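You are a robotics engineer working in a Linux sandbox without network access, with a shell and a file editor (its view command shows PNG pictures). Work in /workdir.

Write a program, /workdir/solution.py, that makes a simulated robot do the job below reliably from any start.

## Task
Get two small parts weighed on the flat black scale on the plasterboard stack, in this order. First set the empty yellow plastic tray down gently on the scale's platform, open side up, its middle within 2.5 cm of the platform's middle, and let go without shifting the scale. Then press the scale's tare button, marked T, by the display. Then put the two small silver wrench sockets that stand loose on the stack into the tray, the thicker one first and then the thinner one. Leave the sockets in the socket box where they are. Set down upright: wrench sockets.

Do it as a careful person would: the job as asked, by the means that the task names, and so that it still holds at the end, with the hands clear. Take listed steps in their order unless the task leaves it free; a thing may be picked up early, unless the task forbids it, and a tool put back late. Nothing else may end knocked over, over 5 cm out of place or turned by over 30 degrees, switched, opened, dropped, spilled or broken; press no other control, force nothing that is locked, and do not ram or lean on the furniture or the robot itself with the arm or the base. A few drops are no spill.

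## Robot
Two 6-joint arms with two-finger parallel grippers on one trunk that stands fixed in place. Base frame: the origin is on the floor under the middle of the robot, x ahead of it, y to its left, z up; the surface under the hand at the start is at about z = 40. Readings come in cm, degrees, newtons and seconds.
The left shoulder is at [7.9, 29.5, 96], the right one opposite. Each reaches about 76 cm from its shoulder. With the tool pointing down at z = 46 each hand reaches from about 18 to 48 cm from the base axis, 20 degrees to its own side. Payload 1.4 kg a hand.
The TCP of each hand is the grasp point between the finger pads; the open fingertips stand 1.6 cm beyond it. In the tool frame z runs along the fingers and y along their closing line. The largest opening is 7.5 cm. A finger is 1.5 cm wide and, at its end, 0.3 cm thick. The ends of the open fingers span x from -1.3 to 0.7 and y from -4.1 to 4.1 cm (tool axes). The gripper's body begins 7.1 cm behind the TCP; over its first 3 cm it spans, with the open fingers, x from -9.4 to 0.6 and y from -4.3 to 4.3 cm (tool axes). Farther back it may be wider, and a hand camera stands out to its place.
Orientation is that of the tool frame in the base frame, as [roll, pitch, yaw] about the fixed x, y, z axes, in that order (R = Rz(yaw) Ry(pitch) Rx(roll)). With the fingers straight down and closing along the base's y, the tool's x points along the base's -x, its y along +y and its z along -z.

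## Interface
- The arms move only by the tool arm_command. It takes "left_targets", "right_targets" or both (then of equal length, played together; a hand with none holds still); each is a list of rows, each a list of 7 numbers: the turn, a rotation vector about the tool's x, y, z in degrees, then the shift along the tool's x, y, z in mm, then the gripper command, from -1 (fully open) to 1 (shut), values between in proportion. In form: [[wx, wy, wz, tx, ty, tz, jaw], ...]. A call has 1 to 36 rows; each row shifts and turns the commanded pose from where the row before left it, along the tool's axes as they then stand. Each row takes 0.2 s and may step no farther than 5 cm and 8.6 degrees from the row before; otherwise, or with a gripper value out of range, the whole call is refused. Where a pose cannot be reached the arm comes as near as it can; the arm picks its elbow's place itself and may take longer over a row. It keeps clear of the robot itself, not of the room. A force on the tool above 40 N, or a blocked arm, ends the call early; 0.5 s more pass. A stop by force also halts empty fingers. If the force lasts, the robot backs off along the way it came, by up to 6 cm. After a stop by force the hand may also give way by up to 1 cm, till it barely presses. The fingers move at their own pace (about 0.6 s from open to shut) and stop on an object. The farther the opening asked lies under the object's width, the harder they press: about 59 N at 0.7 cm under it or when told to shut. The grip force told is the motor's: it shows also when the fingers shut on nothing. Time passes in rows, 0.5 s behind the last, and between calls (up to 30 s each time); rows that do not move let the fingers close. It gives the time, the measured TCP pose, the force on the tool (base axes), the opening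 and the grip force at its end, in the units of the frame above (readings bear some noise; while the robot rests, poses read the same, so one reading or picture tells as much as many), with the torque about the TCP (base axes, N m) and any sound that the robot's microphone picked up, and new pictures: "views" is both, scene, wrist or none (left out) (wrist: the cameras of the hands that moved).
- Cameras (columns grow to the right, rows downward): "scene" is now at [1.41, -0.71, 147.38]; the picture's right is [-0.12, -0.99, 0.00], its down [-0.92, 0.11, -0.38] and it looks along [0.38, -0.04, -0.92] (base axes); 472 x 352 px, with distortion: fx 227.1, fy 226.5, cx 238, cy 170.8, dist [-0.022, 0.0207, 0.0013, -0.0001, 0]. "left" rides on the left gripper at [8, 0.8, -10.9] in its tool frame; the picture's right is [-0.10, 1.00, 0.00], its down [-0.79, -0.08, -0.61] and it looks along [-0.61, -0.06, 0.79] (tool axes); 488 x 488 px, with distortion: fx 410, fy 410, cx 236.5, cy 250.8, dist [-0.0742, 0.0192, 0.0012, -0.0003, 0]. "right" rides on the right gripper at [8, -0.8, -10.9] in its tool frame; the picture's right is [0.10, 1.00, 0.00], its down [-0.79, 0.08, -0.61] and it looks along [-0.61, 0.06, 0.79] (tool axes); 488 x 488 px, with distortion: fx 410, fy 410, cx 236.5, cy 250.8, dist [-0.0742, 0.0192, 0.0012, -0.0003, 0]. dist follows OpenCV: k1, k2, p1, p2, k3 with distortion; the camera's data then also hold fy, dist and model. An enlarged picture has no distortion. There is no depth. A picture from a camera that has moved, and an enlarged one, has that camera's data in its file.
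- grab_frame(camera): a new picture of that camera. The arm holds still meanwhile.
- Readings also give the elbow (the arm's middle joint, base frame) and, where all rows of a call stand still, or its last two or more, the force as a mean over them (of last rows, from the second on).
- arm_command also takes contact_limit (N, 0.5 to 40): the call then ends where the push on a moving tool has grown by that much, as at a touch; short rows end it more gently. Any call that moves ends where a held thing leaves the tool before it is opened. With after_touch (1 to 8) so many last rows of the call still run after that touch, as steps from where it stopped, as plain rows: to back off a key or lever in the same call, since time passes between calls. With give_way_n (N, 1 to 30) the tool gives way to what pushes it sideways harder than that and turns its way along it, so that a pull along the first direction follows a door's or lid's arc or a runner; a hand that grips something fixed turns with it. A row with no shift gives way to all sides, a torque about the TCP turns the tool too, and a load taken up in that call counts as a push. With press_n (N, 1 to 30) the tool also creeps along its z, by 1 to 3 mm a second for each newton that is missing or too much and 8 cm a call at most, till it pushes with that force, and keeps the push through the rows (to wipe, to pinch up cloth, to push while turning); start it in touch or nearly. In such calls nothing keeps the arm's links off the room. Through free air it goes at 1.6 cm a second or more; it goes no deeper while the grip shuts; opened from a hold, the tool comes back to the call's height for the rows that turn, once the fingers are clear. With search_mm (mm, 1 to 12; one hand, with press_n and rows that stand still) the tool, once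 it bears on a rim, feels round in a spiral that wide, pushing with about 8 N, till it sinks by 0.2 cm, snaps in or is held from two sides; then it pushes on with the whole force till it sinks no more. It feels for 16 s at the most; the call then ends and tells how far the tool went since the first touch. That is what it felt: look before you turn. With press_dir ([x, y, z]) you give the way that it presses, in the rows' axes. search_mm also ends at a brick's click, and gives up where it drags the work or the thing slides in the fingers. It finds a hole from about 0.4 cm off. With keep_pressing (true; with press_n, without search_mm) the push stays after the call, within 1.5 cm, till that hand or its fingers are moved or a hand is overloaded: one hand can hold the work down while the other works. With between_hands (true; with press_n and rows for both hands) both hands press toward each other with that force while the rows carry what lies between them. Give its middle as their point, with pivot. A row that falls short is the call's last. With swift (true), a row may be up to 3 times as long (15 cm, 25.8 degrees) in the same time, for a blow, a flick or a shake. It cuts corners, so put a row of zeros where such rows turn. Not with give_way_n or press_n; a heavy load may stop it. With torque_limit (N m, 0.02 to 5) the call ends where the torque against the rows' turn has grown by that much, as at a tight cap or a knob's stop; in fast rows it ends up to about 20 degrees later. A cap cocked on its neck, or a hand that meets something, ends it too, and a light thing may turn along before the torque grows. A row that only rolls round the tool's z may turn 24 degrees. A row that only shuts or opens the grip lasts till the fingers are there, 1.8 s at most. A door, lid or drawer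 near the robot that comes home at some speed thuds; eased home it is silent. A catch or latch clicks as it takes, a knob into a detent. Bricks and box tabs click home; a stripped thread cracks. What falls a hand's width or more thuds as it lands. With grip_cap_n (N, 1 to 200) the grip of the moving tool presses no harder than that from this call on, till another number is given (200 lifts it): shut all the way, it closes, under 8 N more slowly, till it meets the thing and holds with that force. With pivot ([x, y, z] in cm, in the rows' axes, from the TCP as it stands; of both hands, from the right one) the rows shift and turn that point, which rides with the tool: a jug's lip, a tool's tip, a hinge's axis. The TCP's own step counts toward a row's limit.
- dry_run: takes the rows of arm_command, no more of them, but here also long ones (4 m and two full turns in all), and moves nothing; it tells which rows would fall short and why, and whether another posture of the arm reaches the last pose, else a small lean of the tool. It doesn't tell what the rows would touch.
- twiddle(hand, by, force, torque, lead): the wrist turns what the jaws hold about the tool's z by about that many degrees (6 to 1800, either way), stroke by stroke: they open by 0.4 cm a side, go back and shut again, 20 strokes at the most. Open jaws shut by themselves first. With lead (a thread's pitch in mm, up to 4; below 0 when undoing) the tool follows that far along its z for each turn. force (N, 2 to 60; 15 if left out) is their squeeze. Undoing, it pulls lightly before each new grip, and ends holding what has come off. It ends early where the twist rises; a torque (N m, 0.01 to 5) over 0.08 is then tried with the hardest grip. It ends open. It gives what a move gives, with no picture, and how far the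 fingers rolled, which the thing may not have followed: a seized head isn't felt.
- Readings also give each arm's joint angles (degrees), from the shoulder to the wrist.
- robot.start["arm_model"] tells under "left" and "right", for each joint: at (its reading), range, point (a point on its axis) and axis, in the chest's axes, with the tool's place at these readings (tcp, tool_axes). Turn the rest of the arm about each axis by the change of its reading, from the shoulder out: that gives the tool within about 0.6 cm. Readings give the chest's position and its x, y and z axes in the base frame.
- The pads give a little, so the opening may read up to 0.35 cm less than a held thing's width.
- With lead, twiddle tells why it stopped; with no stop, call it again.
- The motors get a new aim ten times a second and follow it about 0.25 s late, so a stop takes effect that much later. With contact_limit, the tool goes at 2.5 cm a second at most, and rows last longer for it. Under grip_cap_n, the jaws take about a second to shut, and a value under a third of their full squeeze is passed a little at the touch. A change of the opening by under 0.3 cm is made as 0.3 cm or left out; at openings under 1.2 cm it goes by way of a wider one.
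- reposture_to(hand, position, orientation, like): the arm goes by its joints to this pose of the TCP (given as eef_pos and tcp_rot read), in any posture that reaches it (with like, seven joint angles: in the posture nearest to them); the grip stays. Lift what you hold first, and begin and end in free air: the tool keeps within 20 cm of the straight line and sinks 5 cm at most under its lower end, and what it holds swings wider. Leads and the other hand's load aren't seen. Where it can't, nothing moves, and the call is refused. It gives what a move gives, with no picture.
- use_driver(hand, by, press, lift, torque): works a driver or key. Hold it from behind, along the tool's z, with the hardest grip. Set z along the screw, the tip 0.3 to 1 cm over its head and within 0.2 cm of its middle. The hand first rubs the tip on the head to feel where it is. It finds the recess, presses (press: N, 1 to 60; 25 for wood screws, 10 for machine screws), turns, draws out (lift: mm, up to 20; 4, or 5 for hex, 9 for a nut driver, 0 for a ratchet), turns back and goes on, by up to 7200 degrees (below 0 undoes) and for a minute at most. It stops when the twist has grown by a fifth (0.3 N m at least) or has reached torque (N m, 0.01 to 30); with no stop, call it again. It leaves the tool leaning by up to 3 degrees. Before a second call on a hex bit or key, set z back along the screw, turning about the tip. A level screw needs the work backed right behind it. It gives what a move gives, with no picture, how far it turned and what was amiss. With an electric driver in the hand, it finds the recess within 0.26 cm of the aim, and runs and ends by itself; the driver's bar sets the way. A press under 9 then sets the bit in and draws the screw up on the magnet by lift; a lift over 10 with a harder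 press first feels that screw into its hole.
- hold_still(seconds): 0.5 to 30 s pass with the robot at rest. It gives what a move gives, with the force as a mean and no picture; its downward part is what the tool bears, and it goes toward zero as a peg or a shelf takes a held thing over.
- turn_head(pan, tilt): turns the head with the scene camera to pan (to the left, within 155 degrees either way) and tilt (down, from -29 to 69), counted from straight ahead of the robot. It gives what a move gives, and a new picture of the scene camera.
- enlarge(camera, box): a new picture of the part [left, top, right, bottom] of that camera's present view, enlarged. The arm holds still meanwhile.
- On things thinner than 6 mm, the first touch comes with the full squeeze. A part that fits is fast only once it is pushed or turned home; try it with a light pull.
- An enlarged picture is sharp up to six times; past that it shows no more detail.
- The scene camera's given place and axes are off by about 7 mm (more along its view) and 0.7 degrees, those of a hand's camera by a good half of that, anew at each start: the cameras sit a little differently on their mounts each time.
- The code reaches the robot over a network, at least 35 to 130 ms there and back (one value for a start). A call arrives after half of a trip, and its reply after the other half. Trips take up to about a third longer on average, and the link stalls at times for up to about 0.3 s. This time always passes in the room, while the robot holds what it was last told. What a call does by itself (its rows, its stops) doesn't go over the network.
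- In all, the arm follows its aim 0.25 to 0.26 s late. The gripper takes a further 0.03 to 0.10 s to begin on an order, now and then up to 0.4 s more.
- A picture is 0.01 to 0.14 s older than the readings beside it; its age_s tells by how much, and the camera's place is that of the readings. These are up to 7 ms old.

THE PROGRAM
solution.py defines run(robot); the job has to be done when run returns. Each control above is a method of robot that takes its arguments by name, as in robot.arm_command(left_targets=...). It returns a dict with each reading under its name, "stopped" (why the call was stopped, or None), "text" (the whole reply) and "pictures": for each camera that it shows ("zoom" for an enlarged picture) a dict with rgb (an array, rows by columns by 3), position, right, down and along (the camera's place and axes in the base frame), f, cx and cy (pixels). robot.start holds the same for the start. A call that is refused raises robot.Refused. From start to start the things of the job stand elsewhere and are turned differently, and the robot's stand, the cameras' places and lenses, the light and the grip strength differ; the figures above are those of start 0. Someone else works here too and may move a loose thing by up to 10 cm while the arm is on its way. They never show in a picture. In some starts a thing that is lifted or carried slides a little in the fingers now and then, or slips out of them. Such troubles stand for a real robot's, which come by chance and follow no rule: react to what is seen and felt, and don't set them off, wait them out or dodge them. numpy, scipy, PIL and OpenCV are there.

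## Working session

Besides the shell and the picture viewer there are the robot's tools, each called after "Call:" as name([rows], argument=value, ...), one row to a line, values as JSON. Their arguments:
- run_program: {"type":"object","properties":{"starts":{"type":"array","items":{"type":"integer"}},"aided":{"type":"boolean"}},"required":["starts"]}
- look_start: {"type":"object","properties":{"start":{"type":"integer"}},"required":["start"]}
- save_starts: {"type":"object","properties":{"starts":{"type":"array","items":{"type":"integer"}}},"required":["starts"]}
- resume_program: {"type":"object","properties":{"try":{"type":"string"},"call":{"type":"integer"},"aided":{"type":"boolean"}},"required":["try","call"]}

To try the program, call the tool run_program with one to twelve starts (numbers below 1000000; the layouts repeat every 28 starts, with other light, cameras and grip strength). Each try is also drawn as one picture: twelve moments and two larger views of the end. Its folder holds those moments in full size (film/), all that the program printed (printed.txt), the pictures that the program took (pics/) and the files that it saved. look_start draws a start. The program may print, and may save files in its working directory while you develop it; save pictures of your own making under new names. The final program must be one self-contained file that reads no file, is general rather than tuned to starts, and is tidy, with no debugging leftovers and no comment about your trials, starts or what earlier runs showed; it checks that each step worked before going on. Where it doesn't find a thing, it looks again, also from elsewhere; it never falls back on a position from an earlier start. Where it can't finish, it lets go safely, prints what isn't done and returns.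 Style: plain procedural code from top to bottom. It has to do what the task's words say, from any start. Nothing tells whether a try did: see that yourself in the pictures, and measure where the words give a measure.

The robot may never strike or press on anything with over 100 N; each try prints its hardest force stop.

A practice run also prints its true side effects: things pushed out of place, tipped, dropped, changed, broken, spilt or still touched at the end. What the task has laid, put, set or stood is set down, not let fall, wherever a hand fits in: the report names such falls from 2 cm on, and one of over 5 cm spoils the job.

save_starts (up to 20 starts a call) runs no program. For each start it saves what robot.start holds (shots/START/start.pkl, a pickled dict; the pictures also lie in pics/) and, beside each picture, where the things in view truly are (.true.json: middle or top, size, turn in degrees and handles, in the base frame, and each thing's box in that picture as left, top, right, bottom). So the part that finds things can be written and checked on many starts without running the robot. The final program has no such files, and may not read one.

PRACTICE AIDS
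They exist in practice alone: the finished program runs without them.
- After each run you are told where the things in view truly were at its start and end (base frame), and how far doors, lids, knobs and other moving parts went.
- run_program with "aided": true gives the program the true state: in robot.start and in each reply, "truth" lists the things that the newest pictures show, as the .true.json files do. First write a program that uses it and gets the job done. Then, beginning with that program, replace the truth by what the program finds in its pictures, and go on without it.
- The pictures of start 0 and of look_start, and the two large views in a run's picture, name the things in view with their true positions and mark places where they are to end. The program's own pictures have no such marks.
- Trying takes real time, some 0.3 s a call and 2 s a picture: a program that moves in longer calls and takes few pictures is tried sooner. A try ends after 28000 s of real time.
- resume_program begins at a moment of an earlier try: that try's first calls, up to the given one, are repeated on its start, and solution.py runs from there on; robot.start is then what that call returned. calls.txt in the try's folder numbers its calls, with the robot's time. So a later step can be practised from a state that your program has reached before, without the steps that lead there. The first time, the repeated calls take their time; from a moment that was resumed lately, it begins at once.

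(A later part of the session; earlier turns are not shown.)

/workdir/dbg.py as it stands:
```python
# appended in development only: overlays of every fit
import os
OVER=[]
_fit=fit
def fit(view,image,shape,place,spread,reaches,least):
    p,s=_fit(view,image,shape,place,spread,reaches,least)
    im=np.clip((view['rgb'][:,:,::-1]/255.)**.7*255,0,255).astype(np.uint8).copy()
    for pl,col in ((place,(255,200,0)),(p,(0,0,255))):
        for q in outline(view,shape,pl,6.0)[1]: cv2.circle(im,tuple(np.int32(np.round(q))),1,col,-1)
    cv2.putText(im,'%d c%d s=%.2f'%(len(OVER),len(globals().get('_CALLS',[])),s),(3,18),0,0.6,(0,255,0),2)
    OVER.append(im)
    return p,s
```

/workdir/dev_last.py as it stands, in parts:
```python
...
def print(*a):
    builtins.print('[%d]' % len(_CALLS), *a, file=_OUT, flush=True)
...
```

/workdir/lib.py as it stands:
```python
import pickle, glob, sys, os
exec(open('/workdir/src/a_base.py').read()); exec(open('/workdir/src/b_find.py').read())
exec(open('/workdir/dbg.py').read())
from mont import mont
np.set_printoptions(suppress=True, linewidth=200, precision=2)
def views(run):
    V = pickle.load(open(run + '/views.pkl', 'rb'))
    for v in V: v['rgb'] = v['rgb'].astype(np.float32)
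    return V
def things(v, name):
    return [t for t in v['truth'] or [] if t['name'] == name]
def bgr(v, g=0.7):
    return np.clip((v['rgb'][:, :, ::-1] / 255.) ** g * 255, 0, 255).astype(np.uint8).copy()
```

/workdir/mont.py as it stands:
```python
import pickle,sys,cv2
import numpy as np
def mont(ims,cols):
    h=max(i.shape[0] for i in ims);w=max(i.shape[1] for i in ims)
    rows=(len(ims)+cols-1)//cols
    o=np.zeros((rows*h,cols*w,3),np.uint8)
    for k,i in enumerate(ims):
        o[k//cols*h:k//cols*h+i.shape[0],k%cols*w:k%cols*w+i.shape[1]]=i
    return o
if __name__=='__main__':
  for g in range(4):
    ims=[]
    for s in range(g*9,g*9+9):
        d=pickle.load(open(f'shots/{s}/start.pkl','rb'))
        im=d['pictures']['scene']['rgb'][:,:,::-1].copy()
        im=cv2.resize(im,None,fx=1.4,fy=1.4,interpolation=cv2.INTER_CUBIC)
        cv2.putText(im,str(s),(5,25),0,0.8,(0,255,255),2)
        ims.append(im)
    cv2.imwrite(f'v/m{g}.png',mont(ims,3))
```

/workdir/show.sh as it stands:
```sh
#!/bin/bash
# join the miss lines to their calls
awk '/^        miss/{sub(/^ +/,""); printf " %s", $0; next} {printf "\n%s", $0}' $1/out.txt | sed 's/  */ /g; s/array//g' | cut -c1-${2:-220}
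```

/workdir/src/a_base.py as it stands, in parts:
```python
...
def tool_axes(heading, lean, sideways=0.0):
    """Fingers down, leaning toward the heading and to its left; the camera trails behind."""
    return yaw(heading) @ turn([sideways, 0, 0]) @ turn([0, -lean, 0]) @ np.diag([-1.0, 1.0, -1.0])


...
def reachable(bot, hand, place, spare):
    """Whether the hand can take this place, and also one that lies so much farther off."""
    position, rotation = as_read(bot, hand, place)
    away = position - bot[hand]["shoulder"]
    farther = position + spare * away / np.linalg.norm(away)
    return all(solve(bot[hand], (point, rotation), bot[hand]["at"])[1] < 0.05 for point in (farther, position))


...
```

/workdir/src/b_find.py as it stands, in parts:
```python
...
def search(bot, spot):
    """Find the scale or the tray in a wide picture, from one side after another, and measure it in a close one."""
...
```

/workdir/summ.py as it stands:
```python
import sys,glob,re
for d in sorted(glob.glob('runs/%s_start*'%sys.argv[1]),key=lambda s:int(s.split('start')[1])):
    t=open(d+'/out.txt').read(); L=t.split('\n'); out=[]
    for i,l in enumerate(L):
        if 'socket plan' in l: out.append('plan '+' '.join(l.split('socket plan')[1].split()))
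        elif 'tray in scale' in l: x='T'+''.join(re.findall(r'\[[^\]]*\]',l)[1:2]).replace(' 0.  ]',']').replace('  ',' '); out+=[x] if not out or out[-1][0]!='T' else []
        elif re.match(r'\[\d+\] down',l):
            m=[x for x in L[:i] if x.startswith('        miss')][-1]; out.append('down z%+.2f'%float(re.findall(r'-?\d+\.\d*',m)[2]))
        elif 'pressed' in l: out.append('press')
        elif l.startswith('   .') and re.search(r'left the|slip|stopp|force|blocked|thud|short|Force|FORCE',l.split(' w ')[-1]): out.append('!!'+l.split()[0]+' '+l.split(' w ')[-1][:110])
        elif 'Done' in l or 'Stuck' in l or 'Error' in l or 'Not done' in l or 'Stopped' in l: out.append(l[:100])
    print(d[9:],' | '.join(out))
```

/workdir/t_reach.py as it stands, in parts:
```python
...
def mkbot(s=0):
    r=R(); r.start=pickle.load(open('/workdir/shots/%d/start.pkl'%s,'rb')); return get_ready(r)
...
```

```bash
cd /workdir && python summ.py 020 && ./show.sh runs/020_start53 200 | tail -40
```

```text
start46 T[ -0.73 -23.14 -1.8 ] | down z-0.01 | T[-0.54 -1.51 ] | press | T[-0.52 -1.52 ] | plan 1.2 0.4 left 36 0 [-3.5 5.5 0.4] 0 | down z+0.07 | T[-0.52 -1.51 ] | plan 0.0 0.1 left 36 0 [-4. 1. 0.4] 0 | down z+0.96 | T[-0.5 -1.52 ] | [112] Done: the tray stands on the tared scale with both sockets in it.
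start47 T[ 5.97 -31.87 -1.8 ] | down z+0.06 | T[-0.66 -1.05 ] | press | T[-0.67 -1.05 ] | plan 2.2 0.4 left 18 0 [-4. 5.5 0.4] 0 | down z-0.02 | T[-0.67 -1.06 ] | plan 2.2 0.4 left 18 0 [-4. 1. 0.4] 0 | down z+0.11 | T[-0.67 -1.07 ] | [110] Done: the tray stands on the tared scale with both sockets in it.
start52 T[ -6.22 -26.68 -1.8 ] | down z+1.39 | T[-1.44 -2.44 ] | down z+0.12 | T[-0.66 -1.43 ] | press | T[-0.65 -1.43 ] | plan 1.2 0.4 left 36 0 [-3.5 5.5 0.4] 0 | down z+0.22 | T[-0.78 -1.41 ] | plan 0.5 0.4 left 36 0 [-3.5 1.5 0.4] 0 | down z+0.25 | T[-0.97 -1.37 ] | [137] Done: the tray stands on the tared scale with both sockets in it.
start53 T[ 5.43 -31.37 -1.8 ] | [32] Stopped: the tray lies out of reach. Not done: setting the tray on the scale, pressing the tare
start54 T[ -2.73 -33.31 -1.8 ] | down z+0.09 | T[-0.82 -1.16 ] | press | T[-0.83 -1.16 ] | plan 2.2 0.4 left 30 -15 [-3.5 5.5 0.4] 0 | down z-0.12 | T[-0.82 -1.17 ] | plan 2.2 0.4 left 18 0 [-4. 1. 0.4] 0 | down z+0.08 | T[-0.83 -1.17 ] | [112] Done: the tray stands on the tared scale with both sockets in it.
start55 T[ 7.12 -27.08 -1.8 ] | down z+0.04 | T[-0.5 -1.32 ] | press | T[-0.5 -1.3 0. ] | plan 2.2 0.4 left 18 0 [-4. 5.5 0.4] 0 | down z+0.00 | T[-0.51 -1.32 ] | plan 2.2 0.4 left 24 0 [-4. 1.5 0.4] 0 | down z+0.13 | T[-0.47 -1.33 ] | [114] Done: the tray stands on the tared scale with both sockets in it.
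start66 T[ 3.67 -30.19 -1.8 ] | down z+0.44 | T[ 0.11 -1.09 ] | press | T[ 0.11 -1.09 ] | press | T[ 0.11 -1.09 ] | plan 1.2 0.4 left 30 0 [-3.5 5.5 0.4] 0 | down z+0.00 | T[ 0.13 -1.12 ] | plan 0.0 0.4 left 36 0 [-3.5 1.5 0.4] 0 | down z+0.48 | T[ 0.13 -1.11 ] | [128] Done: the tray stands on the tared scale with both sockets in it.
start74 T[ -0.69 -23.17 -1.8 ] | down z+0.41 | T[-0.24 -1.34 ] | press | T[-0.27 -1.33 ] | plan 2.2 0.4 left 36 0 [-3.5 5.5 0.4] 0 | down z-0.10 | T[-0.61 -1.28 ] | plan 0.0 0.4 left 36 0 [-3.5 1. 0.4] 0 | down z+0.75 | T[-0.61 -1.27 ] | [110] Done: the tray stands on the tared scale with both sockets in it.

 .1 2.0 l 7 [23.83, 22.01, 61.9] F [1.4, 0.9, 2.3] w 7.49 0.1 miss [-0.17 0.01 -0.1 ] [ 0.1 0.2 -0. ]
 .3 3.7 l 3 [28.06, 27.0, 58.9] F [0.8, -1.9, 0.6] w 7.49 0.0 miss [ 0.06 0. -0.1 ] [-0.2 0. -0.2]
 .5 5.2 l 3 [32.01, 31.99, 60.03] F [-0.7, -1.4, -2.4] w 7.49 0.1 miss [ 0.01 -0.01 0.03] [-0. 0. -0.]
 .7 7.3 l 6 [29.96, 45.05, 72.0] F [0.7, -0.5, -2.7] w 7.49 0.0 miss [-0.04 0.05 0. ] [-0.3 0.3 0.3]
 .8 10.4 r 12 [24.02, -21.9, 61.87] F [0.4, -0.8, 3.5] w 7.49 0.0 miss [ 0.02 0.1 -0.13] [-0.4 0. -0.2]
 .10 13.2 r 9 [29.64, -45.07, 71.97] F [-1.4, 1.3, 1.7] w 7.49 0.0 miss [-0.36 -0.07 -0.03] [0.2 0.4 0.4]
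[17] tray in scale [ 5.43 -31.37 -1.8 ] -0.2 ['TRUE', ([55.6, -28.2, 42.2], -178.0, [40.0, 44.5])]
[17] spare 2.0 right 0 4.0 31
 .18 18.5 r 12 [51.92, -37.54, 57.13] F [-3.7, -0.5, 6.1] w 7.49 0.0 miss [ 0.25 -0.2 0.13] [ 0.1 -0.1 0.1]
 .19 20.6 r 7 [47.52, -37.58, 51.11] F [0.9, 0.1, 1.9] w 7.49 0.0 miss [ 0.27 -0.08 0.11] [ 0.2 -0.4 0.1]
[20] tray support [0.41 1. 1. 1. ]
[20] on tray ('err', [-2.74, 0.89, -0.29], [1.5, -1.2, -2.9])
 .21 22.6 r 6 [52.27, -38.19, 46.0] F [-6.5, 0.8, 7.9] w 7.49 0.0 miss [ 0.24 -0.09 0.17] [ 0.2 -0.5 -0.5]
[22] tray support [0.19 0.33 0.59 0.61]
[22] on tray ('err', [1.12, 0.56, -2.54], [1.1, -1.2, -3.4])
 .23 24.9 r 7 [52.13, -38.1, 51.22] F [3.2, -0.6, -5.1] w 7.49 0.2 miss [-0.13 0.09 -0.29] [-0.1 0.3 0.1]
 .24 26.1 r 3 [49.52, -38.2, 55.41] F [4.1, 0.2, -6.0] w 7.49 0.0 miss [-0.01 -0.04 0.07] [0.1 0.1 0.3]
 .25 28.8 r 10 [27.28, -45.8, 71.89] F [2.7, -0.6, -2.7] w 7.49 0.0 miss [ 0.07 -0.05 0.15] [-0.3 -0.1 -0.2]
[28] tray in scale [ 9.51 -40.46 -1.8 ] -0.6 ['TRUE', ([59.9, -37.1, 42.2], -179.0, [40.0, 44.5])]
 .29 32.4 l 7 [30.15, 45.19, 77.62] F [0.9, -0.9, -2.9] w 7.49 0.1 miss [0.05 0.02 0.05] [0. 0. 0.]
 .30 33.4 l 2 [29.99, 45.03, 72.0] F [-0.9, -0.8, 4.2] w 7.49 0.1 miss [-0.01 0.03 0. ] [-0.1 -0.3 0.1]
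 .31 35.4 r 7 [27.1, -45.7, 77.44] F [-0.3, 0.8, -2.5] w 7.49 0.0 miss [-0.18 0.1 0.05] [-0.3 0.5 -0.3]
 .32 36.7 r 3 [29.86, -44.92, 72.04] F [-3.8, 0.1, 3.4] w 7.49 0.1 miss [-0.14 0.08 0.04] [-0.4 0.3 -0.1]
[32] Stopped: the tray lies out of reach. Not done: setting the tray on the scale, pressing the tare button, putting both sockets into the tray.
```

View /workdir/runs/020_start53/film.png

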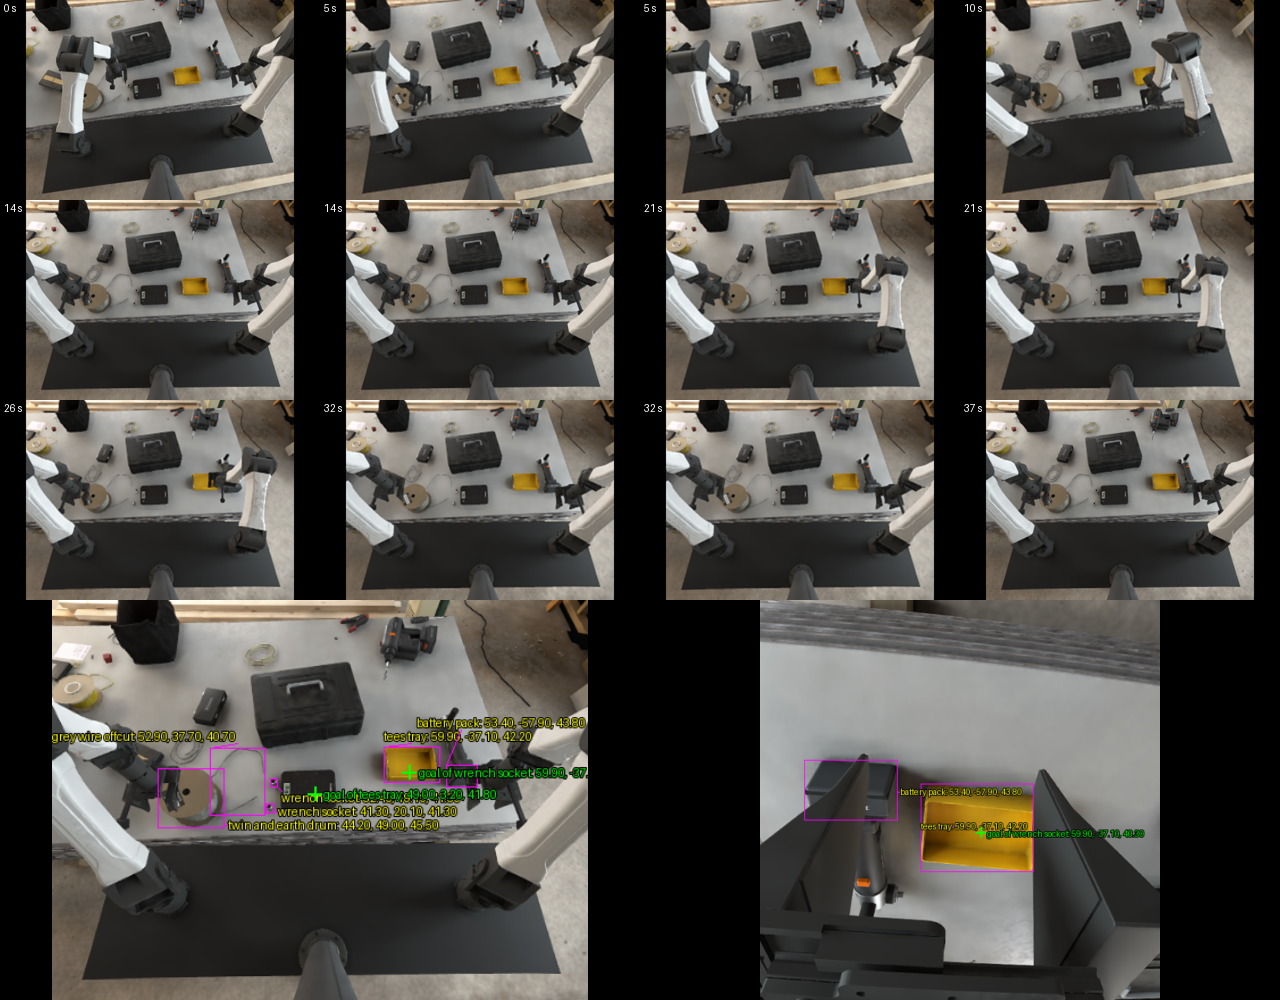

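```bash
cd /workdir && cat t_moved.py; python - <<'EOF'
import glob,re,numpy as np
seen={}
for d in sorted(glob.glob('runs/0*_start*')):
    try: t=open(d+'/out.txt').read()
    except: continue
    L=[l for l in t.split('\n') if 'tray in scale' in l and 'TRUE' in l]
    P=[]
    for l in L:
        m=re.search(r"'TRUE', \(\[([^\]]*)\], (-?[\d.]+)",l)
        if m: P.append([float(x) for x in m.group(1).split(',')]+[float(m.group(2))])
    P=np.array(P)
    if len(P)>1 and P[1,2]<43 and np.linalg.norm(P[1,:2]-P[0,:2])>1:
        print(d,P[0],P[1],np.linalg.norm(P[1,:2]-P[0,:2]).round(1))
    if len(P): seen[int(d.split('start')[1])%28]=P[0]
A=np.array(list(seen.values())); print(len(A),A.min(0),A.max(0)); print(sorted(A[:,0]))
EOF
```

```text
from lib import *
import re
for d in sorted(glob.glob('runs/0*_start*')):
    if not os.path.exists(d+'/views.pkl') or int(d[5:8])<int(sys.argv[1]): continue
    V=pickle.load(open(d+'/views.pkl','rb')); last={}
    t=open(d+'/out.txt').read(); L=t.split('\n')
    plan=re.findall(r'spare [^\n]*',t)[:1]
    for v in V:
        for th in v['truth'] or []:
            if 'centre' not in th or th['name'] not in ('tees tray','wrench socket'): continue
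            k=th['name']+str(th['size'][0]); c=np.array(th['centre'])
            if k in last and np.linalg.norm(c-last[k][0])>0.6 and th['foot_top_z'][0]<40.1 and last[k][2]<40.1:
                ms=[]
                for i,l in enumerate(L):
                    m=re.match(r'   \.(\d+) ',l)
                    if m and last[k][1]<int(m.group(1))<v['call'] and 'miss' in L[i+1]: ms.append(L[i+1].split('[')[1].strip('] '))
                print(d[5:],plan,k,last[k][1],v['call'],last[k][0],(c-last[k][0]).round(1),ms[-2:])
            last[k]=c,v['call'],th['foot_top_z'][0]
runs/020_start53 [  55.6  -28.2   42.2 -178. ] [  59.9  -37.1   42.2 -179. ] 9.9
27 [  40.8  -32.9   42.2 -180. ] [  59.3    7.5   44.  -177. ]
[np.float64(40.8), np.float64(43.3), np.float64(43.3), np.float64(44.1), np.float64(44.4), np.float64(44.8), np.float64(47.3), np.float64(48.0), np.float64(48.7), np.float64(48.7), np.float64(48.7), np.float64(49.1), np.float64(49.1), np.float64(49.3), np.float64(49.3), np.float64(49.4), np.float64(49.8), np.float64(49.9), np.float64(50.3), np.float64(51.0), np.float64(52.4), np.float64(54.1), np.float64(55.6), np.float64(57.0), np.float64(58.2), np.float64(58.7), np.float64(59.3)]
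```

```bash
cd /workdir && python t_moved.py 10 | cut -c1-200
```

```text
011_start3 ['spare 2.0 right 0 0.0 20'] tees tray14.0 11 14 [ 46.9 -25.3  42.2] [ 1.6 -5.5  0. ] ['0.16 -0.4   0.11', '0.06  0.1  -0.09']
011_start3 ['spare 2.0 right 0 0.0 20'] tees tray14.0 14 16 [ 48.5 -30.8  42.2] [ 1.2 -4.   0. ] ['0.13  0.09 -0.02']
012_start1 ['spare 2.0 right 0 2.0 36'] tees tray14.0 12 15 [ 51.7 -17.8  42.2] [ 6.2 -0.6  0.1] ['0.05 -0.28  0.04', '0.18  0.12 -0.03']
012_start1 ['spare 2.0 right 0 2.0 36'] tees tray14.0 15 19 [ 57.9 -18.4  42.3] [ 1.  -0.1 -0.1] ['0.04  0.1  -0.03', '-0.12  0.32  0.1']
013_start4 ['spare 2.0 right 0 0.0 20'] tees tray14.0 12 15 [ 49.9 -19.2  42.2] [-5.2 -1.1  0. ] ['0.02 0.14 0.01', '-0.01 -0.06  0.03']
014_start0 ['spare 2.0 right 0 0.0 26'] tees tray14.0 13 16 [ 51.5 -28.3  42.2] [-5.1  2.9  0.1] ['0.17 -0.25  0.13', '0.51 0.   0.04']
014_start0 ['spare 2.0 right 0 0.0 26'] tees tray14.0 16 20 [ 46.4 -25.4  42.3] [-3.1  1.7 -0.1] ['-0.11  0.06  0.', '0.02 0.01 0.04']
014_start13 ['spare 2.0 right 0 2.0 26'] tees tray14.0 16 18 [ 53.2 -30.   42.2] [-5.1  0.2  0. ] ['0.09  0.15 -0.02']
015_start7 ['spare 2.0 right 0 4.0 20'] tees tray14.0 24 26 [ 54.5 -23.9  42.2] [5.7 1.1 0. ] ['3.2  0.42 2.89']
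015_start7 ['spare 2.0 right 0 4.0 20'] tees tray14.0 26 30 [ 60.2 -22.8  42.2] [-0.9 -0.6  0. ] ['-0.52  0.17 -0.24', '-0.15  0.11  0.06']
016_start15 ['spare 2.0 right 0 4.0 26'] tees tray14.0 18 20 [ 55.7 -30.9  42.2] [7.  0.2 0. ] ['3.64 -0.49  3.06']
016_start19 ['spare 2.0 right 0 0.0 20'] tees tray14.0 13 16 [ 51.  -28.7  42.2] [-4.9  3.9  0.1] ['0.25 -0.04  0.14', '0.15  0.06 -0.06']
016_start20 ['spare 2.0 right 0 4.0 31'] tees tray14.0 16 18 [ 58.2 -19.2  42.2] [-5.7  1.8  0. ] ['-0.09  0.21  0.02']
016_start25 ['spare 2.0 right 0 4.0 26'] tees tray14.0 18 20 [ 55.6 -28.2  42.2] [6.3 0.8 0. ] ['3.43 -0.06  2.72']
018_start25 ['spare 2.0 right 0 4.0 26'] tees tray14.0 16 18 [ 55.6 -28.2  42.2] [-6.1  0.2  0. ] ['0.02 -0.1  -0.06']
018_start41 ['spare 2.0 right 0 0.0 36'] tees tray14.0 16 18 [ 53.2 -30.   42.2] [-9.5  0.3  0. ] ['0.35  0.01 -0.03']
018_start45 ['spare 2.0 right 0 0.0 20'] tees tray14.0 16 18 [ 47.8 -31.1  42.2] [-7.  -1.8  0. ] ['-0.26  0.17 -0.06']
020_start53 ['spare 2.0 right 0 4.0 31'] tees tray14.0 20 22 [ 55.6 -28.2  42.2] [ 4.3 -8.9  0. ] ['0.24 -0.09  0.17']
```

```bash
cd /workdir && cat lib.py | head -60; cat t_reach.py
```

```text
import pickle, glob, sys, os
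exec(open('/workdir/src/a_base.py').read()); exec(open('/workdir/src/b_find.py').read())
exec(open('/workdir/dbg.py').read())
from mont import mont
np.set_printoptions(suppress=True, linewidth=200, precision=2)
def views(run):
    V = pickle.load(open(run + '/views.pkl', 'rb'))
    for v in V: v['rgb'] = v['rgb'].astype(np.float32)
    return V
def things(v, name):
    return [t for t in v['truth'] or [] if t['name'] == name]
def bgr(v, g=0.7):
    return np.clip((v['rgb'][:, :, ::-1] / 255.) ** g * 255, 0, 255).astype(np.uint8).copy()
from lib import *
for f in ('c_tray','d_sockets'): exec(open('/workdir/src/%s.py'%f).read())
class R: pass
def mkbot(s=0):
    r=R(); r.start=pickle.load(open('/workdir/shots/%d/start.pkl'%s,'rb')); return get_ready(r)
if __name__=='__main__':
    bot=mkbot()
    for y in (-45,-38,-30,-22,-15,-8):
        row=[]
        for lean in (20,31,41,46,52):
            x=45.
            while reachable(bot,'right',(np.array([x+.25,y,43.5]),tool_axes(0,lean)),0): x+=.25
            row.append(x)
        print(y,row)
```

```bash
cd /workdir && cat > t_reach2.py <<'EOF'
from t_reach import *
bot=mkbot()
print(bot['right']['range'], bot['right']['low'])
for z in (43.5,46.5):
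  for y in (-52,-45,-38,-30,-22,-15,-8,0,8):
    row=[]
    for lean in (20,31,41,46,52):
        x=40.
        while reachable(bot,'right',(np.array([x+.25,y,z]),tool_axes(0,lean)),0): x+=.25
        row.append(x)
    print(z,y,row)
EOF
python t_reach2.py
```

```text
[[-148.  173.]
 [ -88.  118.]
 [   2.  175.]
 [ -88.   88.]
 [   2.  178.]
 [-118.  118.]] [-145.  -87.   26.  -85.    5. -115.]
43.5 -52 [49.0, 52.5, 54.25, 54.5, 54.0]
43.5 -45 [52.25, 55.5, 57.5, 57.75, 57.0]
43.5 -38 [54.0, 57.25, 59.25, 59.5, 59.0]
43.5 -30 [54.75, 58.0, 60.0, 60.25, 59.5]
43.5 -22 [54.0, 57.5, 59.25, 59.5, 59.0]
43.5 -15 [52.25, 55.5, 57.5, 57.75, 57.0]
43.5 -8 [49.0, 52.5, 54.25, 54.5, 54.0]
43.5 0 [43.5, 47.0, 48.75, 49.0, 48.5]
43.5 8 [40.0, 40.0, 40.0, 40.0, 40.0]
46.5 -52 [51.25, 55.0, 57.75, 58.5, 58.75]
46.5 -45 [54.25, 58.0, 60.5, 61.25, 61.5]
46.5 -38 [56.0, 59.75, 62.25, 63.0, 63.25]
46.5 -30 [56.5, 60.5, 63.0, 63.75, 40.0]
46.5 -22 [56.0, 59.75, 62.25, 63.0, 63.25]
46.5 -15 [54.25, 58.0, 60.5, 61.25, 61.5]
46.5 -8 [51.25, 55.0, 57.75, 58.5, 58.75]
46.5 0 [46.0, 49.75, 52.5, 53.25, 53.5]
46.5 8 [40.0, 41.5, 44.25, 45.0, 45.25]
```

```bash
cd /workdir && for s in 46 74 66; do ./show.sh runs/020_start$s 260 | tail -16 | head -11; echo; done; ./show.sh runs/020_start52 230 | sed -n 8,50p
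```

```text
[100] tray support [0.84 0.84 0.84 0.84]
[100] on tray ('err', [-0.81, 0.12, -0.74], [0.9, -2.2, -2.9])
[101] held [50.62 2.25 47.86] 2.13 ['TRUE', (2.6, [50.0, 6.9, 43.5], [42.2, 44.8]), (2.3, [50.2, 2.2, 49.0], [47.6, 50.3])]
 .102 114.2 l 4 [49.8, 2.46, 43.8] F [-5.4, 4.1, 5.2] w 2.13 54.5 miss [-0.59 0.63 -0.54] [-0.2 0.5 0.3]
[103] held [50.23 2.52 42.66] 2.13 ['TRUE', (2.6, [50.0, 6.9, 43.5], [42.2, 44.8]), (2.3, [51.6, 1.0, 45.5], [44.2, 46.9])]
 .104 115.4 l 3 [50.51, 1.68, 44.29] F [-0.4, 1.3, 2.0] w 2.13 53.9 miss [ 0.89 -0.63 0.96] [ 1. -1.6 -0.7]
[105] down [50.03 2.39 42.2 ] ['TRUE', ([53.7, 1.6, 44.0], -179.0, [41.8, 46.3])] ['TRUE', (2.6, [50.0, 6.9, 43.5], [42.2, 44.8]), (2.3, [50.4, 1.9, 44.4], [43.1, 45.8])]
 .106 116.7 l 2 [50.35, 1.85, 44.16] F [-2.0, 2.0, 2.4] w 2.54 0.0 
 .107 117.6 l 2 [50.37, 1.76, 44.2] F [-2.4, 0.6, 2.9] w 3.24 0.1 
 .108 119.6 l 7 [50.04, 2.14, 49.3] F [-4.2, 3.4, 2.8] w 3.24 0.0 miss [-0.32 0.37 -0.4 ] [-0.6 0.4 0.1]
 .109 120.9 l 4 [47.14, 2.07, 55.97] F [1.5, -1.2, -2.4] w 3.24 0.0 miss [ 0.15 -0.11 0.05] [-0. -0.4 -0.1]

[98] tray support [0.88 0.85 0.87 0.87]
[98] on tray ('err', [0.59, 0.07, -1.53], [0.6, -2.3, -2.9])
[99] held [49.2 2.61 47.67] 2.13 ['TRUE', (2.6, [49.7, 7.2, 43.5], [42.2, 44.8]), (2.3, [50.3, 2.7, 48.9], [47.5, 50.2])]
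 .100 116.0 l 4 [50.0, 3.0, 43.85] F [-2.0, 0.6, 3.3] w 2.13 54.0 miss [-0.69 0.75 -0.49] [-0.2 1. 0.7]
[101] held [49.19 2.91 42.7 ] 2.13 ['TRUE', (2.6, [49.7, 7.2, 43.5], [42.2, 44.8]), (2.3, [52.5, 1.2, 45.9], [44.5, 47.2])]
 .102 117.3 l 3 [50.49, 2.33, 44.14] F [-0.9, 1.5, 1.9] w 2.13 54.2 miss [ 0.59 -0.42 0.75] [ 0.9 -1.1 -0.4]
[103] down [49.09 2.66 42.2 ] ['TRUE', ([53.6, 1.9, 44.0], -179.0, [41.8, 46.3])] ['TRUE', (2.6, [49.7, 7.2, 43.5], [42.2, 44.8]), (2.3, [50.7, 2.5, 44.3], [43.0, 45.7])]
 .104 118.4 l 2 [50.6, 2.22, 44.21] F [-0.5, 0.7, 2.0] w 2.54 0.0 
 .105 119.7 l 2 [50.84, 2.06, 44.38] F [-0.1, 0.0, 1.2] w 3.24 0.0 
 .106 121.7 l 7 [50.43, 2.45, 49.42] F [-0.2, 0.6, -2.6] w 3.24 0.0 miss [-0.41 0.38 -0.46] [-0.4 0.1 0.1]
 .107 123.1 l 4 [47.5, 2.36, 56.08] F [3.7, -2.7, -5.1] w 3.24 0.0 miss [ 0.1 -0.13 -0.02] [ 0.2 -0.6 -0.4]

[116] tray support [0.75 0.74 0.78 0.76]
[116] on tray ('err', [-0.39, -0.75, -0.12], [3.1, 0.4, 1.2])
[117] held [51.85 2.32 47.72] 2.2 ['TRUE', (2.6, [50.5, 7.7, 43.5], [42.2, 44.8]), (2.3, [51.2, 3.4, 49.0], [47.6, 50.3])]
 .118 134.7 l 4 [51.66, 2.86, 44.88] F [3.4, -2.8, -3.9] w 2.2 51.5 miss [-0.34 0.6 -0.24] [ 0.4 -0.3 -0.1]
[119] held [52.31 2.19 42.96] 2.2 ['TRUE', (2.6, [50.5, 7.7, 43.5], [42.2, 44.8]), (2.3, [51.5, 3.2, 44.1], [42.8, 45.4])]
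 .120 136.2 l 4 [51.32, 2.66, 44.6] F [0.3, 0.4, 0.5] w 2.2 50.5 miss [ 0.11 -0.08 0.48] [ 0.7 -0.5 -0.2]
[121] down [51.85 2.08 42.2 ] ['TRUE', ([54.4, 2.0, 44.0], -179.0, [41.8, 46.3])] ['TRUE', (2.6, [50.5, 7.7, 43.5], [42.2, 44.8]), (2.3, [51.2, 3.1, 43.9], [42.6, 45.2])]
 .122 137.4 l 2 [51.32, 2.66, 44.58] F [-1.7, 1.1, 1.4] w 2.59 0.1 
 .123 138.6 l 2 [51.32, 2.65, 44.58] F [-2.2, 2.3, 3.0] w 3.29 0.0 
 .124 140.6 l 7 [51.24, 2.77, 49.85] F [4.4, -2.8, -4.9] w 3.29 0.1 miss [-0.08 0.12 -0.23] [-0.1 0. 0.1]
 .125 141.9 l 4 [48.28, 2.78, 56.72] F [3.9, -2.3, -4.5] w 3.29 0.0 miss [ 0.02 -0.02 0.04] [ 0. -0.5 -0.2]

 .14 13.8 r 10 [44.71, -32.83, 57.29] F [-1.7, -0.5, 5.5] w 7.5 0.0 miss [ 0.3 -0.1 0.29] [-0. -0. -0.3]
 .15 16.0 r 8 [39.15, -32.84, 50.83] F [0.4, 0.5, 4.5] w 7.5 0.0 miss [ 0.3 0.05 -0.17] [ 0.1 -0.4 0.3]
[16] tray support [0.21 1. 0.47 1. ]
[16] on tray ('err', [-1.41, 0.82, -1.81], [0.0, -5.9, -0.5])
 .17 18.4 r 8 [45.84, -33.45, 45.25] F [-1.3, -0.8, 4.0] w 7.5 0.0 miss [0.27 0.06 0.03] [-0.1 -0.5 -0.1]
[18] tray support [1. 1. 1. 0.73]
[18] on tray ('err', [-1.14, 0.7, -1.66], [-0.2, -5.8, -0.5])
 .19 19.9 r 4 [47.41, -33.41, 41.5] F [-2.6, -0.3, 5.9] w 7.5 0.1 miss [ 0.18 -0.07 0.02] [-0.3 -0.4 -0.3]
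[20] tray support [0.96 0.96 0.96 0.96]
[20] on tray ('err', [-1.02, 0.68, -1.78], [-0.2, -5.6, -0.4])
 .21 21.5 r 2 [47.27, -33.43, 41.38] F [-0.4, 0.1, 2.0] w 2.05 0.0 
 .22 22.7 r 2 {'grip_cap_n': 200} [47.26, -33.4, 41.37] F [-0.1, -0.3, 1.6] w 0.24 52.7 
 .23 24.1 r 4 [46.52, -33.44, 45.53] F [1.7, -0.7, -5.8] w 0.24 52.7 miss [-0.7 -0.03 -0.44] [ 0.1 1.2 -0.1]
[24] tray support [0.74 0.74 0.74 0.75]
[24] tray [ -5.48 -25.84 2.28] [-0.2 1.2 -0.1] 0.24 ['TRUE', ([47.9, -23.8, 46.2], -179.0, [43.8, 48.7])]
 .25 27.2 r 12 [49.69, -20.62, 45.81] F [-2.2, -1.4, 2.2] w 0.24 52.9 miss [ 0. -0.28 -0.08] [ 1. 0.4 -0.9]
[26] tray support [0.78 0.52 0.78 0.52]
[26] tray support [0.59 0.6 0.58 0.58]
[26] tray [ -2.82 -12.15 2.83] [1.3 0.4 0.7] 0.24 ['TRUE', ([50.9, -10.6, 46.0], -178.0, [43.3, 48.7])]
 .27 30.2 r 11 [53.37, -8.41, 46.2] F [4.2, 1.8, -3.0] w 0.24 52.8 miss [0.98 0.01 0.57] [ 0.1 -1. 0.2]
[28] tray support [0.78 0.39 0.79 0.38]
[28] tray support [0.7 0.7 0.7 0.71]
[28] tray [1.04 0.28 2.98] [-0.1 -1. -0.5] 0.24 ['TRUE', ([54.5, 1.8, 46.0], -179.0, [43.0, 48.9])]
 .29 31.4 r 2 [51.87, -9.1, 43.76] F [-0.7, 0.1, 0.3] w 0.24 53.1 miss [-1.07 -0.63 -0.99] [ 1.2 2.1 -0.5]
[30] tray support [0.78 0.38 0.78 0.4 ]
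[30] tray support [0.77 0.77 0.77 0.77]
[30] tray [1.57 0.66 0.56] [ 0.5 2. -0.5] 0.24 ['TRUE', ([54.9, 2.2, 45.0], -179.0, [41.9, 48.0])]
 .31 32.7 r 2 [53.11, -8.26, 45.37] F [-3.1, -2.2, 3.7] w 0.24 52.9 miss [2.03 1.14 1.51] [-1.7 -4.6 1.9]
[32] tray support [0.1 0.35 0.75 0.51]
[32] tray support [0.1 0.53 0.53 0.53]
[32] tray [-2.07 -1.2 2.45] [-0.2 -4.6 -0.6] 0.24 ['TRUE', ([51.7, 0.6, 44.6], -179.0, [41.8, 47.4])]
 .33 37.3 r 19 [53.93, -7.99, 44.13] F [5.4, 3.2, -4.7] w 0.24 53.5 miss [-1.58 -1.01 1.39] [-1.8 -3.6 0.2]
[34] down ['TRUE', ([53.7, 2.0, 44.7], -177.0, [41.7, 47.7])]
 .35 38.4 r 2 [53.45, -8.12, 43.82] F [0.7, 0.1, -0.9] w 0.7 0.2 
 .36 39.6 r 2 [53.36, -8.12, 43.76] F [-0.6, -0.1, 2.0] w 2.2 0.1 
 .37 41.6 r 7 [52.37, -8.49, 48.48] F [-3.3, -1.9, -0.3] w 2.2 0.1 miss [-0.95 -0.36 -0.78] [ 0. 1.1 -0.3]
 .38 43.0 r 4 [48.8, -8.96, 54.73] F [-1.5, -1.8, -1.5] w 2.2 0.2 miss [-0.55 -0.31 -0.22] [-0.2 0.8 -0.1]
 .39 46.6 r 15 [29.45, -45.36, 70.23] F [-0.7, 1.4, -0.9] w 2.2 0.0 miss [ 0.61 0.3 -0.07] [-0.5 -1.1 0.2]
[40] tray in scale [-1.44 -2.44 0. ] 1.4 ['TRUE', ([52.9, 0.7, 44.0], -178.0, [41.8, 46.3])]
[40] spare 2.0 left 0 0.0 31
 .41 50.7 l 17 [49.86, 11.54, 57.1] F [-2.7, 2.0, 2.9] w 7.5 0.0 miss [-0.17 0.21 0.1 ] [-0. 0.1 0.3]
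 .42 52.9 l 8 [42.71, 10.94, 52.72] F [1.1, -0.5, -0.5] w 7.5 0.0 miss [ 0.09 -0.01 -0.08] [ 0.1 -0. -0.1]
[43] tray support [0.65 0.93 0.91 0.89]
```

```bash
cd /workdir && cat t_sing.py; python - <<'EOF'
import pickle,numpy as np
np.set_printoptions(suppress=True,linewidth=200,precision=1)
for run,lo,hi in (('020_start46',96,110),('020_start52',24,39)):
    M,S=pickle.load(open('runs/%s/moves.pkl'%run,'rb'))
    for m in M:
        if lo<=m['call']<=hi:
            h=m['hand']; print(m['call'],len(m['rows']),m['read'][h+'_joint angles'],m['read'][h+'_eef_pos'],np.array(m['rows'])[:,:6].sum(0))
EOF
sed -n 98,108p runs/020_start46/calls.txt | cut -c1-200
```

```text
from lib import *
for f in ('c_tray','d_sockets'): exec(open('/workdir/src/%s.py'%f).read())
M,st=pickle.load(open(sys.argv[1]+'/moves.pkl','rb')); hand=sys.argv[2]; lo,hi=int(sys.argv[3]),int(sys.argv[4])
st['pictures']=pickle.load(open('/workdir/shots/0/start.pkl','rb'))['pictures']
class R: start=st
bot=get_ready(R); arm=bot[hand]
cmd=read_place(bot,hand); ang=arm['at']
for m in M:
    if m['hand']!=hand: continue
    path=[]
    for r in m['rows']:
        cmd=compose(cmd,(np.array(r[3:6])/10,turn(r[:3]))); a2=dict(arm,high=arm['high']+[0,9,0,0,0,0]); ang,miss=solve(a2,cmd,ang); path.append((ang[1:3].round(1).tolist(),round(miss,2)))
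    bot['readings']=m['read']
    if lo<=m['call']<=hi:
        print(m['call'],'cmd',cmd[0],'read',m['read'][hand+'_eef_pos'],'model',read_angles(bot,hand)[1:4],'true',np.array(m['read'][hand+'_joint angles'])[[1,3,4]],path[-5:])
print('---')
a=np.array([35.4,115.7,19.7,23.7,90.5,4.8])
for e in (2,8,14,20,26,32,40):
    b=a.copy(); b[2]=e
    arm2=dict(arm); 
    # wrist centre distance
    frame=(arm['chest'],np.eye(3)); P=[]
    for axis,point,change in zip(arm['axis'],arm['point'],b-arm['at']):
        P.append(outward(frame,point)); t=frame[1]@turn(axis*change); frame=P[-1]-t@point,t
    print(e,np.linalg.norm(P[3]-P[1]).round(2),P[2].round(1),P[3].round(1))
R0=Rotation.from_euler('xyz',[-178.7,19.0,149.2],degrees=True).as_matrix()
for p in ([46.35,1.07,45.4],[45.8,1.8,44.55],[46.7,0.8,45.7],[47.04,0.6,45.74]):
    print(p,solve(dict(arm,high=arm['high']+[0,9,0,0,0,0]),(np.array(p),R0),a))
96 2 [17.8, 106.3, 0.0, 92.8, -51.7, 100.3, 11.8] [39.26, 21.54, 41.0] [0. 0. 0. 0. 0. 0.]
97 7 [17.8, 88.9, 0.0, 112.8, -53.4, 100.4, 11.7] [38.78, 21.72, 48.86] [ -0.1  -0.6  -0.1 -55.9   2.  -67.2]
99 19 [36.1, 101.2, 0.0, 51.5, -0.5, 109.5, 28.0] [50.19, 2.2, 49.0] [  -0.4    0.3    0.2  -95.4 -188.6   60.3]
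102 4 [36.3, 118.4, 0.0, 27.1, 6.8, 110.2, 28.5] [49.8, 2.46, 43.8] [ 0.5 -1.1 -0.6 22.6 -4.9 39.1]
104 3 [36.6, 117.7, 0.0, 28.3, 3.9, 110.4, 28.8] [50.51, 1.68, 44.29] [ 0.4 -1.5 -0.8 -1.8 -3.2  0.2]
106 2 [36.6, 117.1, 0.0, 30.1, 2.5, 110.4, 28.8] [50.35, 1.85, 44.16] [0. 0. 0. 0. 0. 0.]
107 2 [36.6, 117.2, 0.0, 29.9, 2.6, 110.4, 28.8] [50.37, 1.76, 44.2] [0. 0. 0. 0. 0. 0.]
108 7 [36.6, 99.5, 0.0, 56.2, -5.2, 110.7, 29.0] [50.04, 2.14, 49.3] [  0.2  -0.5  -0.2 -39.1  -0.5 -45.7]
109 4 [38.9, 81.3, 0.0, 80.9, -11.3, 112.0, 31.1] [47.14, 2.07, 55.97] [ -0.4  -0.   -0.1 -11.9   2.5 -72. ]
110 17 [-27.3, 37.9, 0.0, 124.1, 19.0, 91.7, -29.7] [29.03, 44.86, 71.5] [   0.3   38.1    1.3  138.3  431.1 -194.4]
25 12 [13.9, 97.4, 0.0, 76.2, -22.6, 97.5, 10.1] [49.69, -20.62, 45.81] [  0.3   0.3  -0.2 -18.5 130.2  15.7]
27 11 [27.7, 109.7, 0.0, 39.0, 4.1, 105.9, 22.5] [53.37, -8.41, 46.2] [  2.2  -0.3  -0.2 -27.5 119.3  12. ]
29 2 [27.7, 117.4, 0.0, 27.6, 11.1, 105.5, 22.5] [51.87, -9.1, 43.76] [-0.3  1.4 -0.7 11.3 -1.5 11.4]
31 2 [28.3, 109.4, 0.0, 44.4, -4.6, 106.8, 22.3] [53.11, -8.26, 45.37] [ 0.6 -2.3 -0.8  8.2 -2.8 -6. ]
33 19 [27.2, 116.8, 0.0, 30.4, 1.7, 103.6, 20.9] [53.93, -7.99, 44.13] [-4.  -0.2  0.8 -8.2  5.9 15.3]
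35 2 [27.1, 116.9, 0.0, 30.6, 2.4, 102.9, 21.0] [53.45, -8.12, 43.82] [0. 0. 0. 0. 0. 0.]
36 2 [27.1, 116.7, 0.0, 31.2, 2.0, 102.7, 21.0] [53.36, -8.12, 43.76] [0. 0. 0. 0. 0. 0.]
37 7 [27.2, 99.3, 0.0, 57.9, -6.3, 102.4, 21.0] [52.37, -8.49, 48.48] [ -0.5  -0.6  -0.  -37.4   4.1 -49.4]
38 4 [28.6, 81.1, 0.0, 84.5, -13.5, 102.6, 22.3] [48.8, -8.96, 54.73] [ -0.2  -0.    0.   -5.2   0.8 -71. ]
39 15 [-28.0, 43.3, 0.0, 118.4, 22.4, 91.8, -27.3] [29.45, -45.36, 70.23] [   1.7   36.5    3.3  164.2 -368.4 -202.7]
98 108.3 s grab_frame
99 112.7 s arm_command
100 112.8 s grab_frame
101 112.8 s grab_frame
102 114.2 s arm_command
103 114.3 s grab_frame
104 115.4 s arm_command
105 115.5 s grab_frame
106 116.7 s arm_command
107 117.6 s arm_command
108 119.6 s arm_command
```

```bash
cd /workdir && python - <<'EOF'
import pickle,numpy as np
M,S=pickle.load(open('runs/020_start46/moves.pkl','rb'))
rows=[m for m in M if m['call']==102][0]['rows']
open('solution.py','w').write('''import numpy as np
ROWS=np.array(%r)
def show(r,tag):
    print(tag,r['time'],r['left_eef_pos'],[r['left_joint angles'][i] for i in (1,3,4)])
def go(robot,rows,k,n):
    rr=[[float(v) for v in np.r_[r[:6]/k,r[6]]] for r in rows for _ in range(k)]
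    show(robot.arm_command(left_targets=rr),'k=%%d'%%k)
    for i in range(n): show(robot.grab_frame(camera='left'),'   ')
def run(robot):
    show(robot.start,'start')
    back=ROWS[::-1]*[-1,-1,-1,-1,-1,-1,1]
    for k in (1,4):
        go(robot,ROWS,k,9)
        show(robot.hold_still(seconds=1),'held')
        show(robot.hold_still(seconds=1),'held')
        go(robot,back,4,0)
'''%(rows,))
EOF
```

```text
(no output)
```

Call:
resume_program(try="020_start46", call=101)

```text
start 46: the program crashed; ended at 114 s after 2 calls; force stops 0; side effects: wrench socket is still touched; picture: runs/021_start46/film.png
truly, at the start (base frame, cm): tees tray middle [54.1, -19.8, 42.2], turned -178.0 degrees; mixing scale pan top [54.1, 3.2, 41.8], turned -178.0 degrees; mixing scale tare button middle [48.3, 13.4, 41.9], slid to -0.0 (shut 0.0, open 0.2); wrench socket middle [47.8, 19.3, 41.3], turned -21.0 degrees; tees tray top [54.1, -19.8, 40.3], turned -178.0 degrees; wrench socket middle [39.4, 21.5, 41.3], turned -110.0 degrees; mixing scale middle [54.0, 5.0, 40.9], turned -178.0 degrees; battery pack middle [58.4, -57.9, 43.8], turned -176.0 degrees; grey wire offcut middle [57.9, 37.7, 40.7]; twin and earth drum middle [49.2, 49.0, 45.5], turned -150.0 degrees
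truly, at the end (base frame, cm): tees tray middle [53.7, 1.6, 44.0], turned -179.0 degrees; wrench socket middle [50.0, 6.9, 43.5], turned -23.0 degrees; wrench socket middle [51.6, 1.0, 45.5], turned -108.0 degrees; mixing scale middle [54.0, 5.0, 40.9], turned -178.0 degrees; grey wire offcut middle [57.9, 37.7, 40.7]; black tool case middle [92.4, 5.9, 44.5], turned 100.0 degrees; battery pack middle [58.4, -57.9, 43.8], turned -176.0 degrees; black tool case lid middle [92.9, 6.0, 52.6], turned to -0.0 degrees (shut 0.0, open 105.0)
truly, parts that move: mixing scale tare button slides from 0 (shut) to 2 (open) mm: -0 at the start, -0 to 2 on the way, -0 at the end; bare grinder spindle turns from 0 (shut) to 360 (open) degrees: -0 at the start, -0 to -0 on the way, -0 at the end; black tool case lid turns from 0 (shut) to 105 (open) degrees: -0 at the start, -0 to -0 on the way, -0 at the end
start 112.8 [50.2, 2.21, 49.0] [101.2, 51.5, -0.5]
k=1 114.2 [49.79, 2.48, 43.81] [118.4, 27.1, 6.8]
Traceback (most recent call last):
  File "solution.py", line 13, in run
    go(robot,ROWS,k,9)
    ~~^^^^^^^^^^^^^^^^
  File "solution.py", line 8, in go
    for i in range(n): show(robot.grab_frame(camera='left'),'   ')
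                       ~~~~^^^^^^^^^^^^^^^^^^^^^^^^^^^^^^^^^^^^^^^
  File "solution.py", line 4, in show
    print(tag,r['time'],r['left_eef_pos'],[r['left_joint angles'][i] for i in (1,3,4)])
              ~^^^^^^^^
KeyError: 'time'
```

```bash
cd /workdir && python - <<'EOF'
s=open('solution.py').read()
s=s.replace("show(robot.grab_frame(camera='left'),'   ')","print('   ',np.round(robot.grab_frame(camera='left')['pictures']['left']['position'],2))")
open('solution.py','w').write(s)
EOF
```

```text
(no output)
```

Call:
resume_program(try="020_start46", call=101)

```text
start 46: the program ran to its end; ended at 133 s after 26 calls; force stops 0; side effects: wrench socket is still touched; picture: runs/022_start46/film.png
truly, at the start (base frame, cm): tees tray middle [54.1, -19.8, 42.2], turned -178.0 degrees; mixing scale pan top [54.1, 3.2, 41.8], turned -178.0 degrees; mixing scale tare button middle [48.3, 13.4, 41.9], slid to -0.0 (shut 0.0, open 0.2); wrench socket middle [47.8, 19.3, 41.3], turned -21.0 degrees; tees tray top [54.1, -19.8, 40.3], turned -178.0 degrees; wrench socket middle [39.4, 21.5, 41.3], turned -110.0 degrees; mixing scale middle [54.0, 5.0, 40.9], turned -178.0 degrees; battery pack middle [58.4, -57.9, 43.8], turned -176.0 degrees; grey wire offcut middle [57.9, 37.7, 40.7]; twin and earth drum middle [49.2, 49.0, 45.5], turned -150.0 degrees
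truly, at the end (base frame, cm): tees tray middle [53.1, 1.7, 44.0], turned -180.0 degrees; wrench socket middle [49.1, 2.8, 47.5], turned -108.0 degrees; mixing scale middle [54.0, 5.0, 40.9], turned -178.0 degrees; grey wire offcut middle [57.9, 37.7, 40.7]; battery pack middle [58.4, -57.9, 43.8], turned -176.0 degrees; black tool case middle [92.4, 5.9, 44.5], turned 100.0 degrees; black tool case lid middle [92.9, 6.0, 52.6], turned to -0.0 degrees (shut 0.0, open 105.0)
truly, parts that move: mixing scale tare button slides from 0 (shut) to 2 (open) mm: -0 at the start, -0 to -0 on the way, -0 at the end; black tool case lid turns from 0 (shut) to 105 (open) degrees: -0 at the start, -0 to -0 on the way, -0 at the end
start 112.8 [50.2, 2.21, 49.0] [101.2, 51.5, -0.5]
k=1 114.4 [50.11, 2.07, 44.03] [118.3, 27.2, 5.8]
    [37.41  3.08 48.65]
    [37.54  3.03 48.71]
    [37.62  2.98 48.74]
    [37.64  2.96 48.75]
    [37.59  3.   48.72]
    [37.53  3.05 48.68]
    [37.42  3.12 48.62]
    [37.31  3.22 48.57]
    [37.28  3.25 48.55]
held 116.4 [50.02, 2.2, 43.93] [118.3, 27.4, 5.8]
held 118.0 [50.01, 2.21, 43.93] [118.3, 27.4, 5.8]
k=4 121.7 [49.31, 2.86, 47.74] [103.0, 50.5, 0.3]
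k=4 125.5 [50.42, 1.95, 44.49] [117.8, 26.9, 6.7]
    [37.64  2.97 49.07]
    [37.64  2.97 49.07]
    [37.64  2.97 49.07]
    [37.64  2.97 49.07]
    [37.64  2.97 49.07]
    [37.64  2.97 49.07]
    [37.64  2.97 49.07]
    [37.64  2.97 49.07]
    [37.64  2.97 49.07]
held 127.5 [50.42, 1.95, 44.48] [117.8, 26.9, 6.7]
held 129.0 [50.41, 1.96, 44.47] [117.8, 26.9, 6.7]
k=4 132.8 [49.25, 2.83, 47.67] [103.3, 50.0, 0.7]
```

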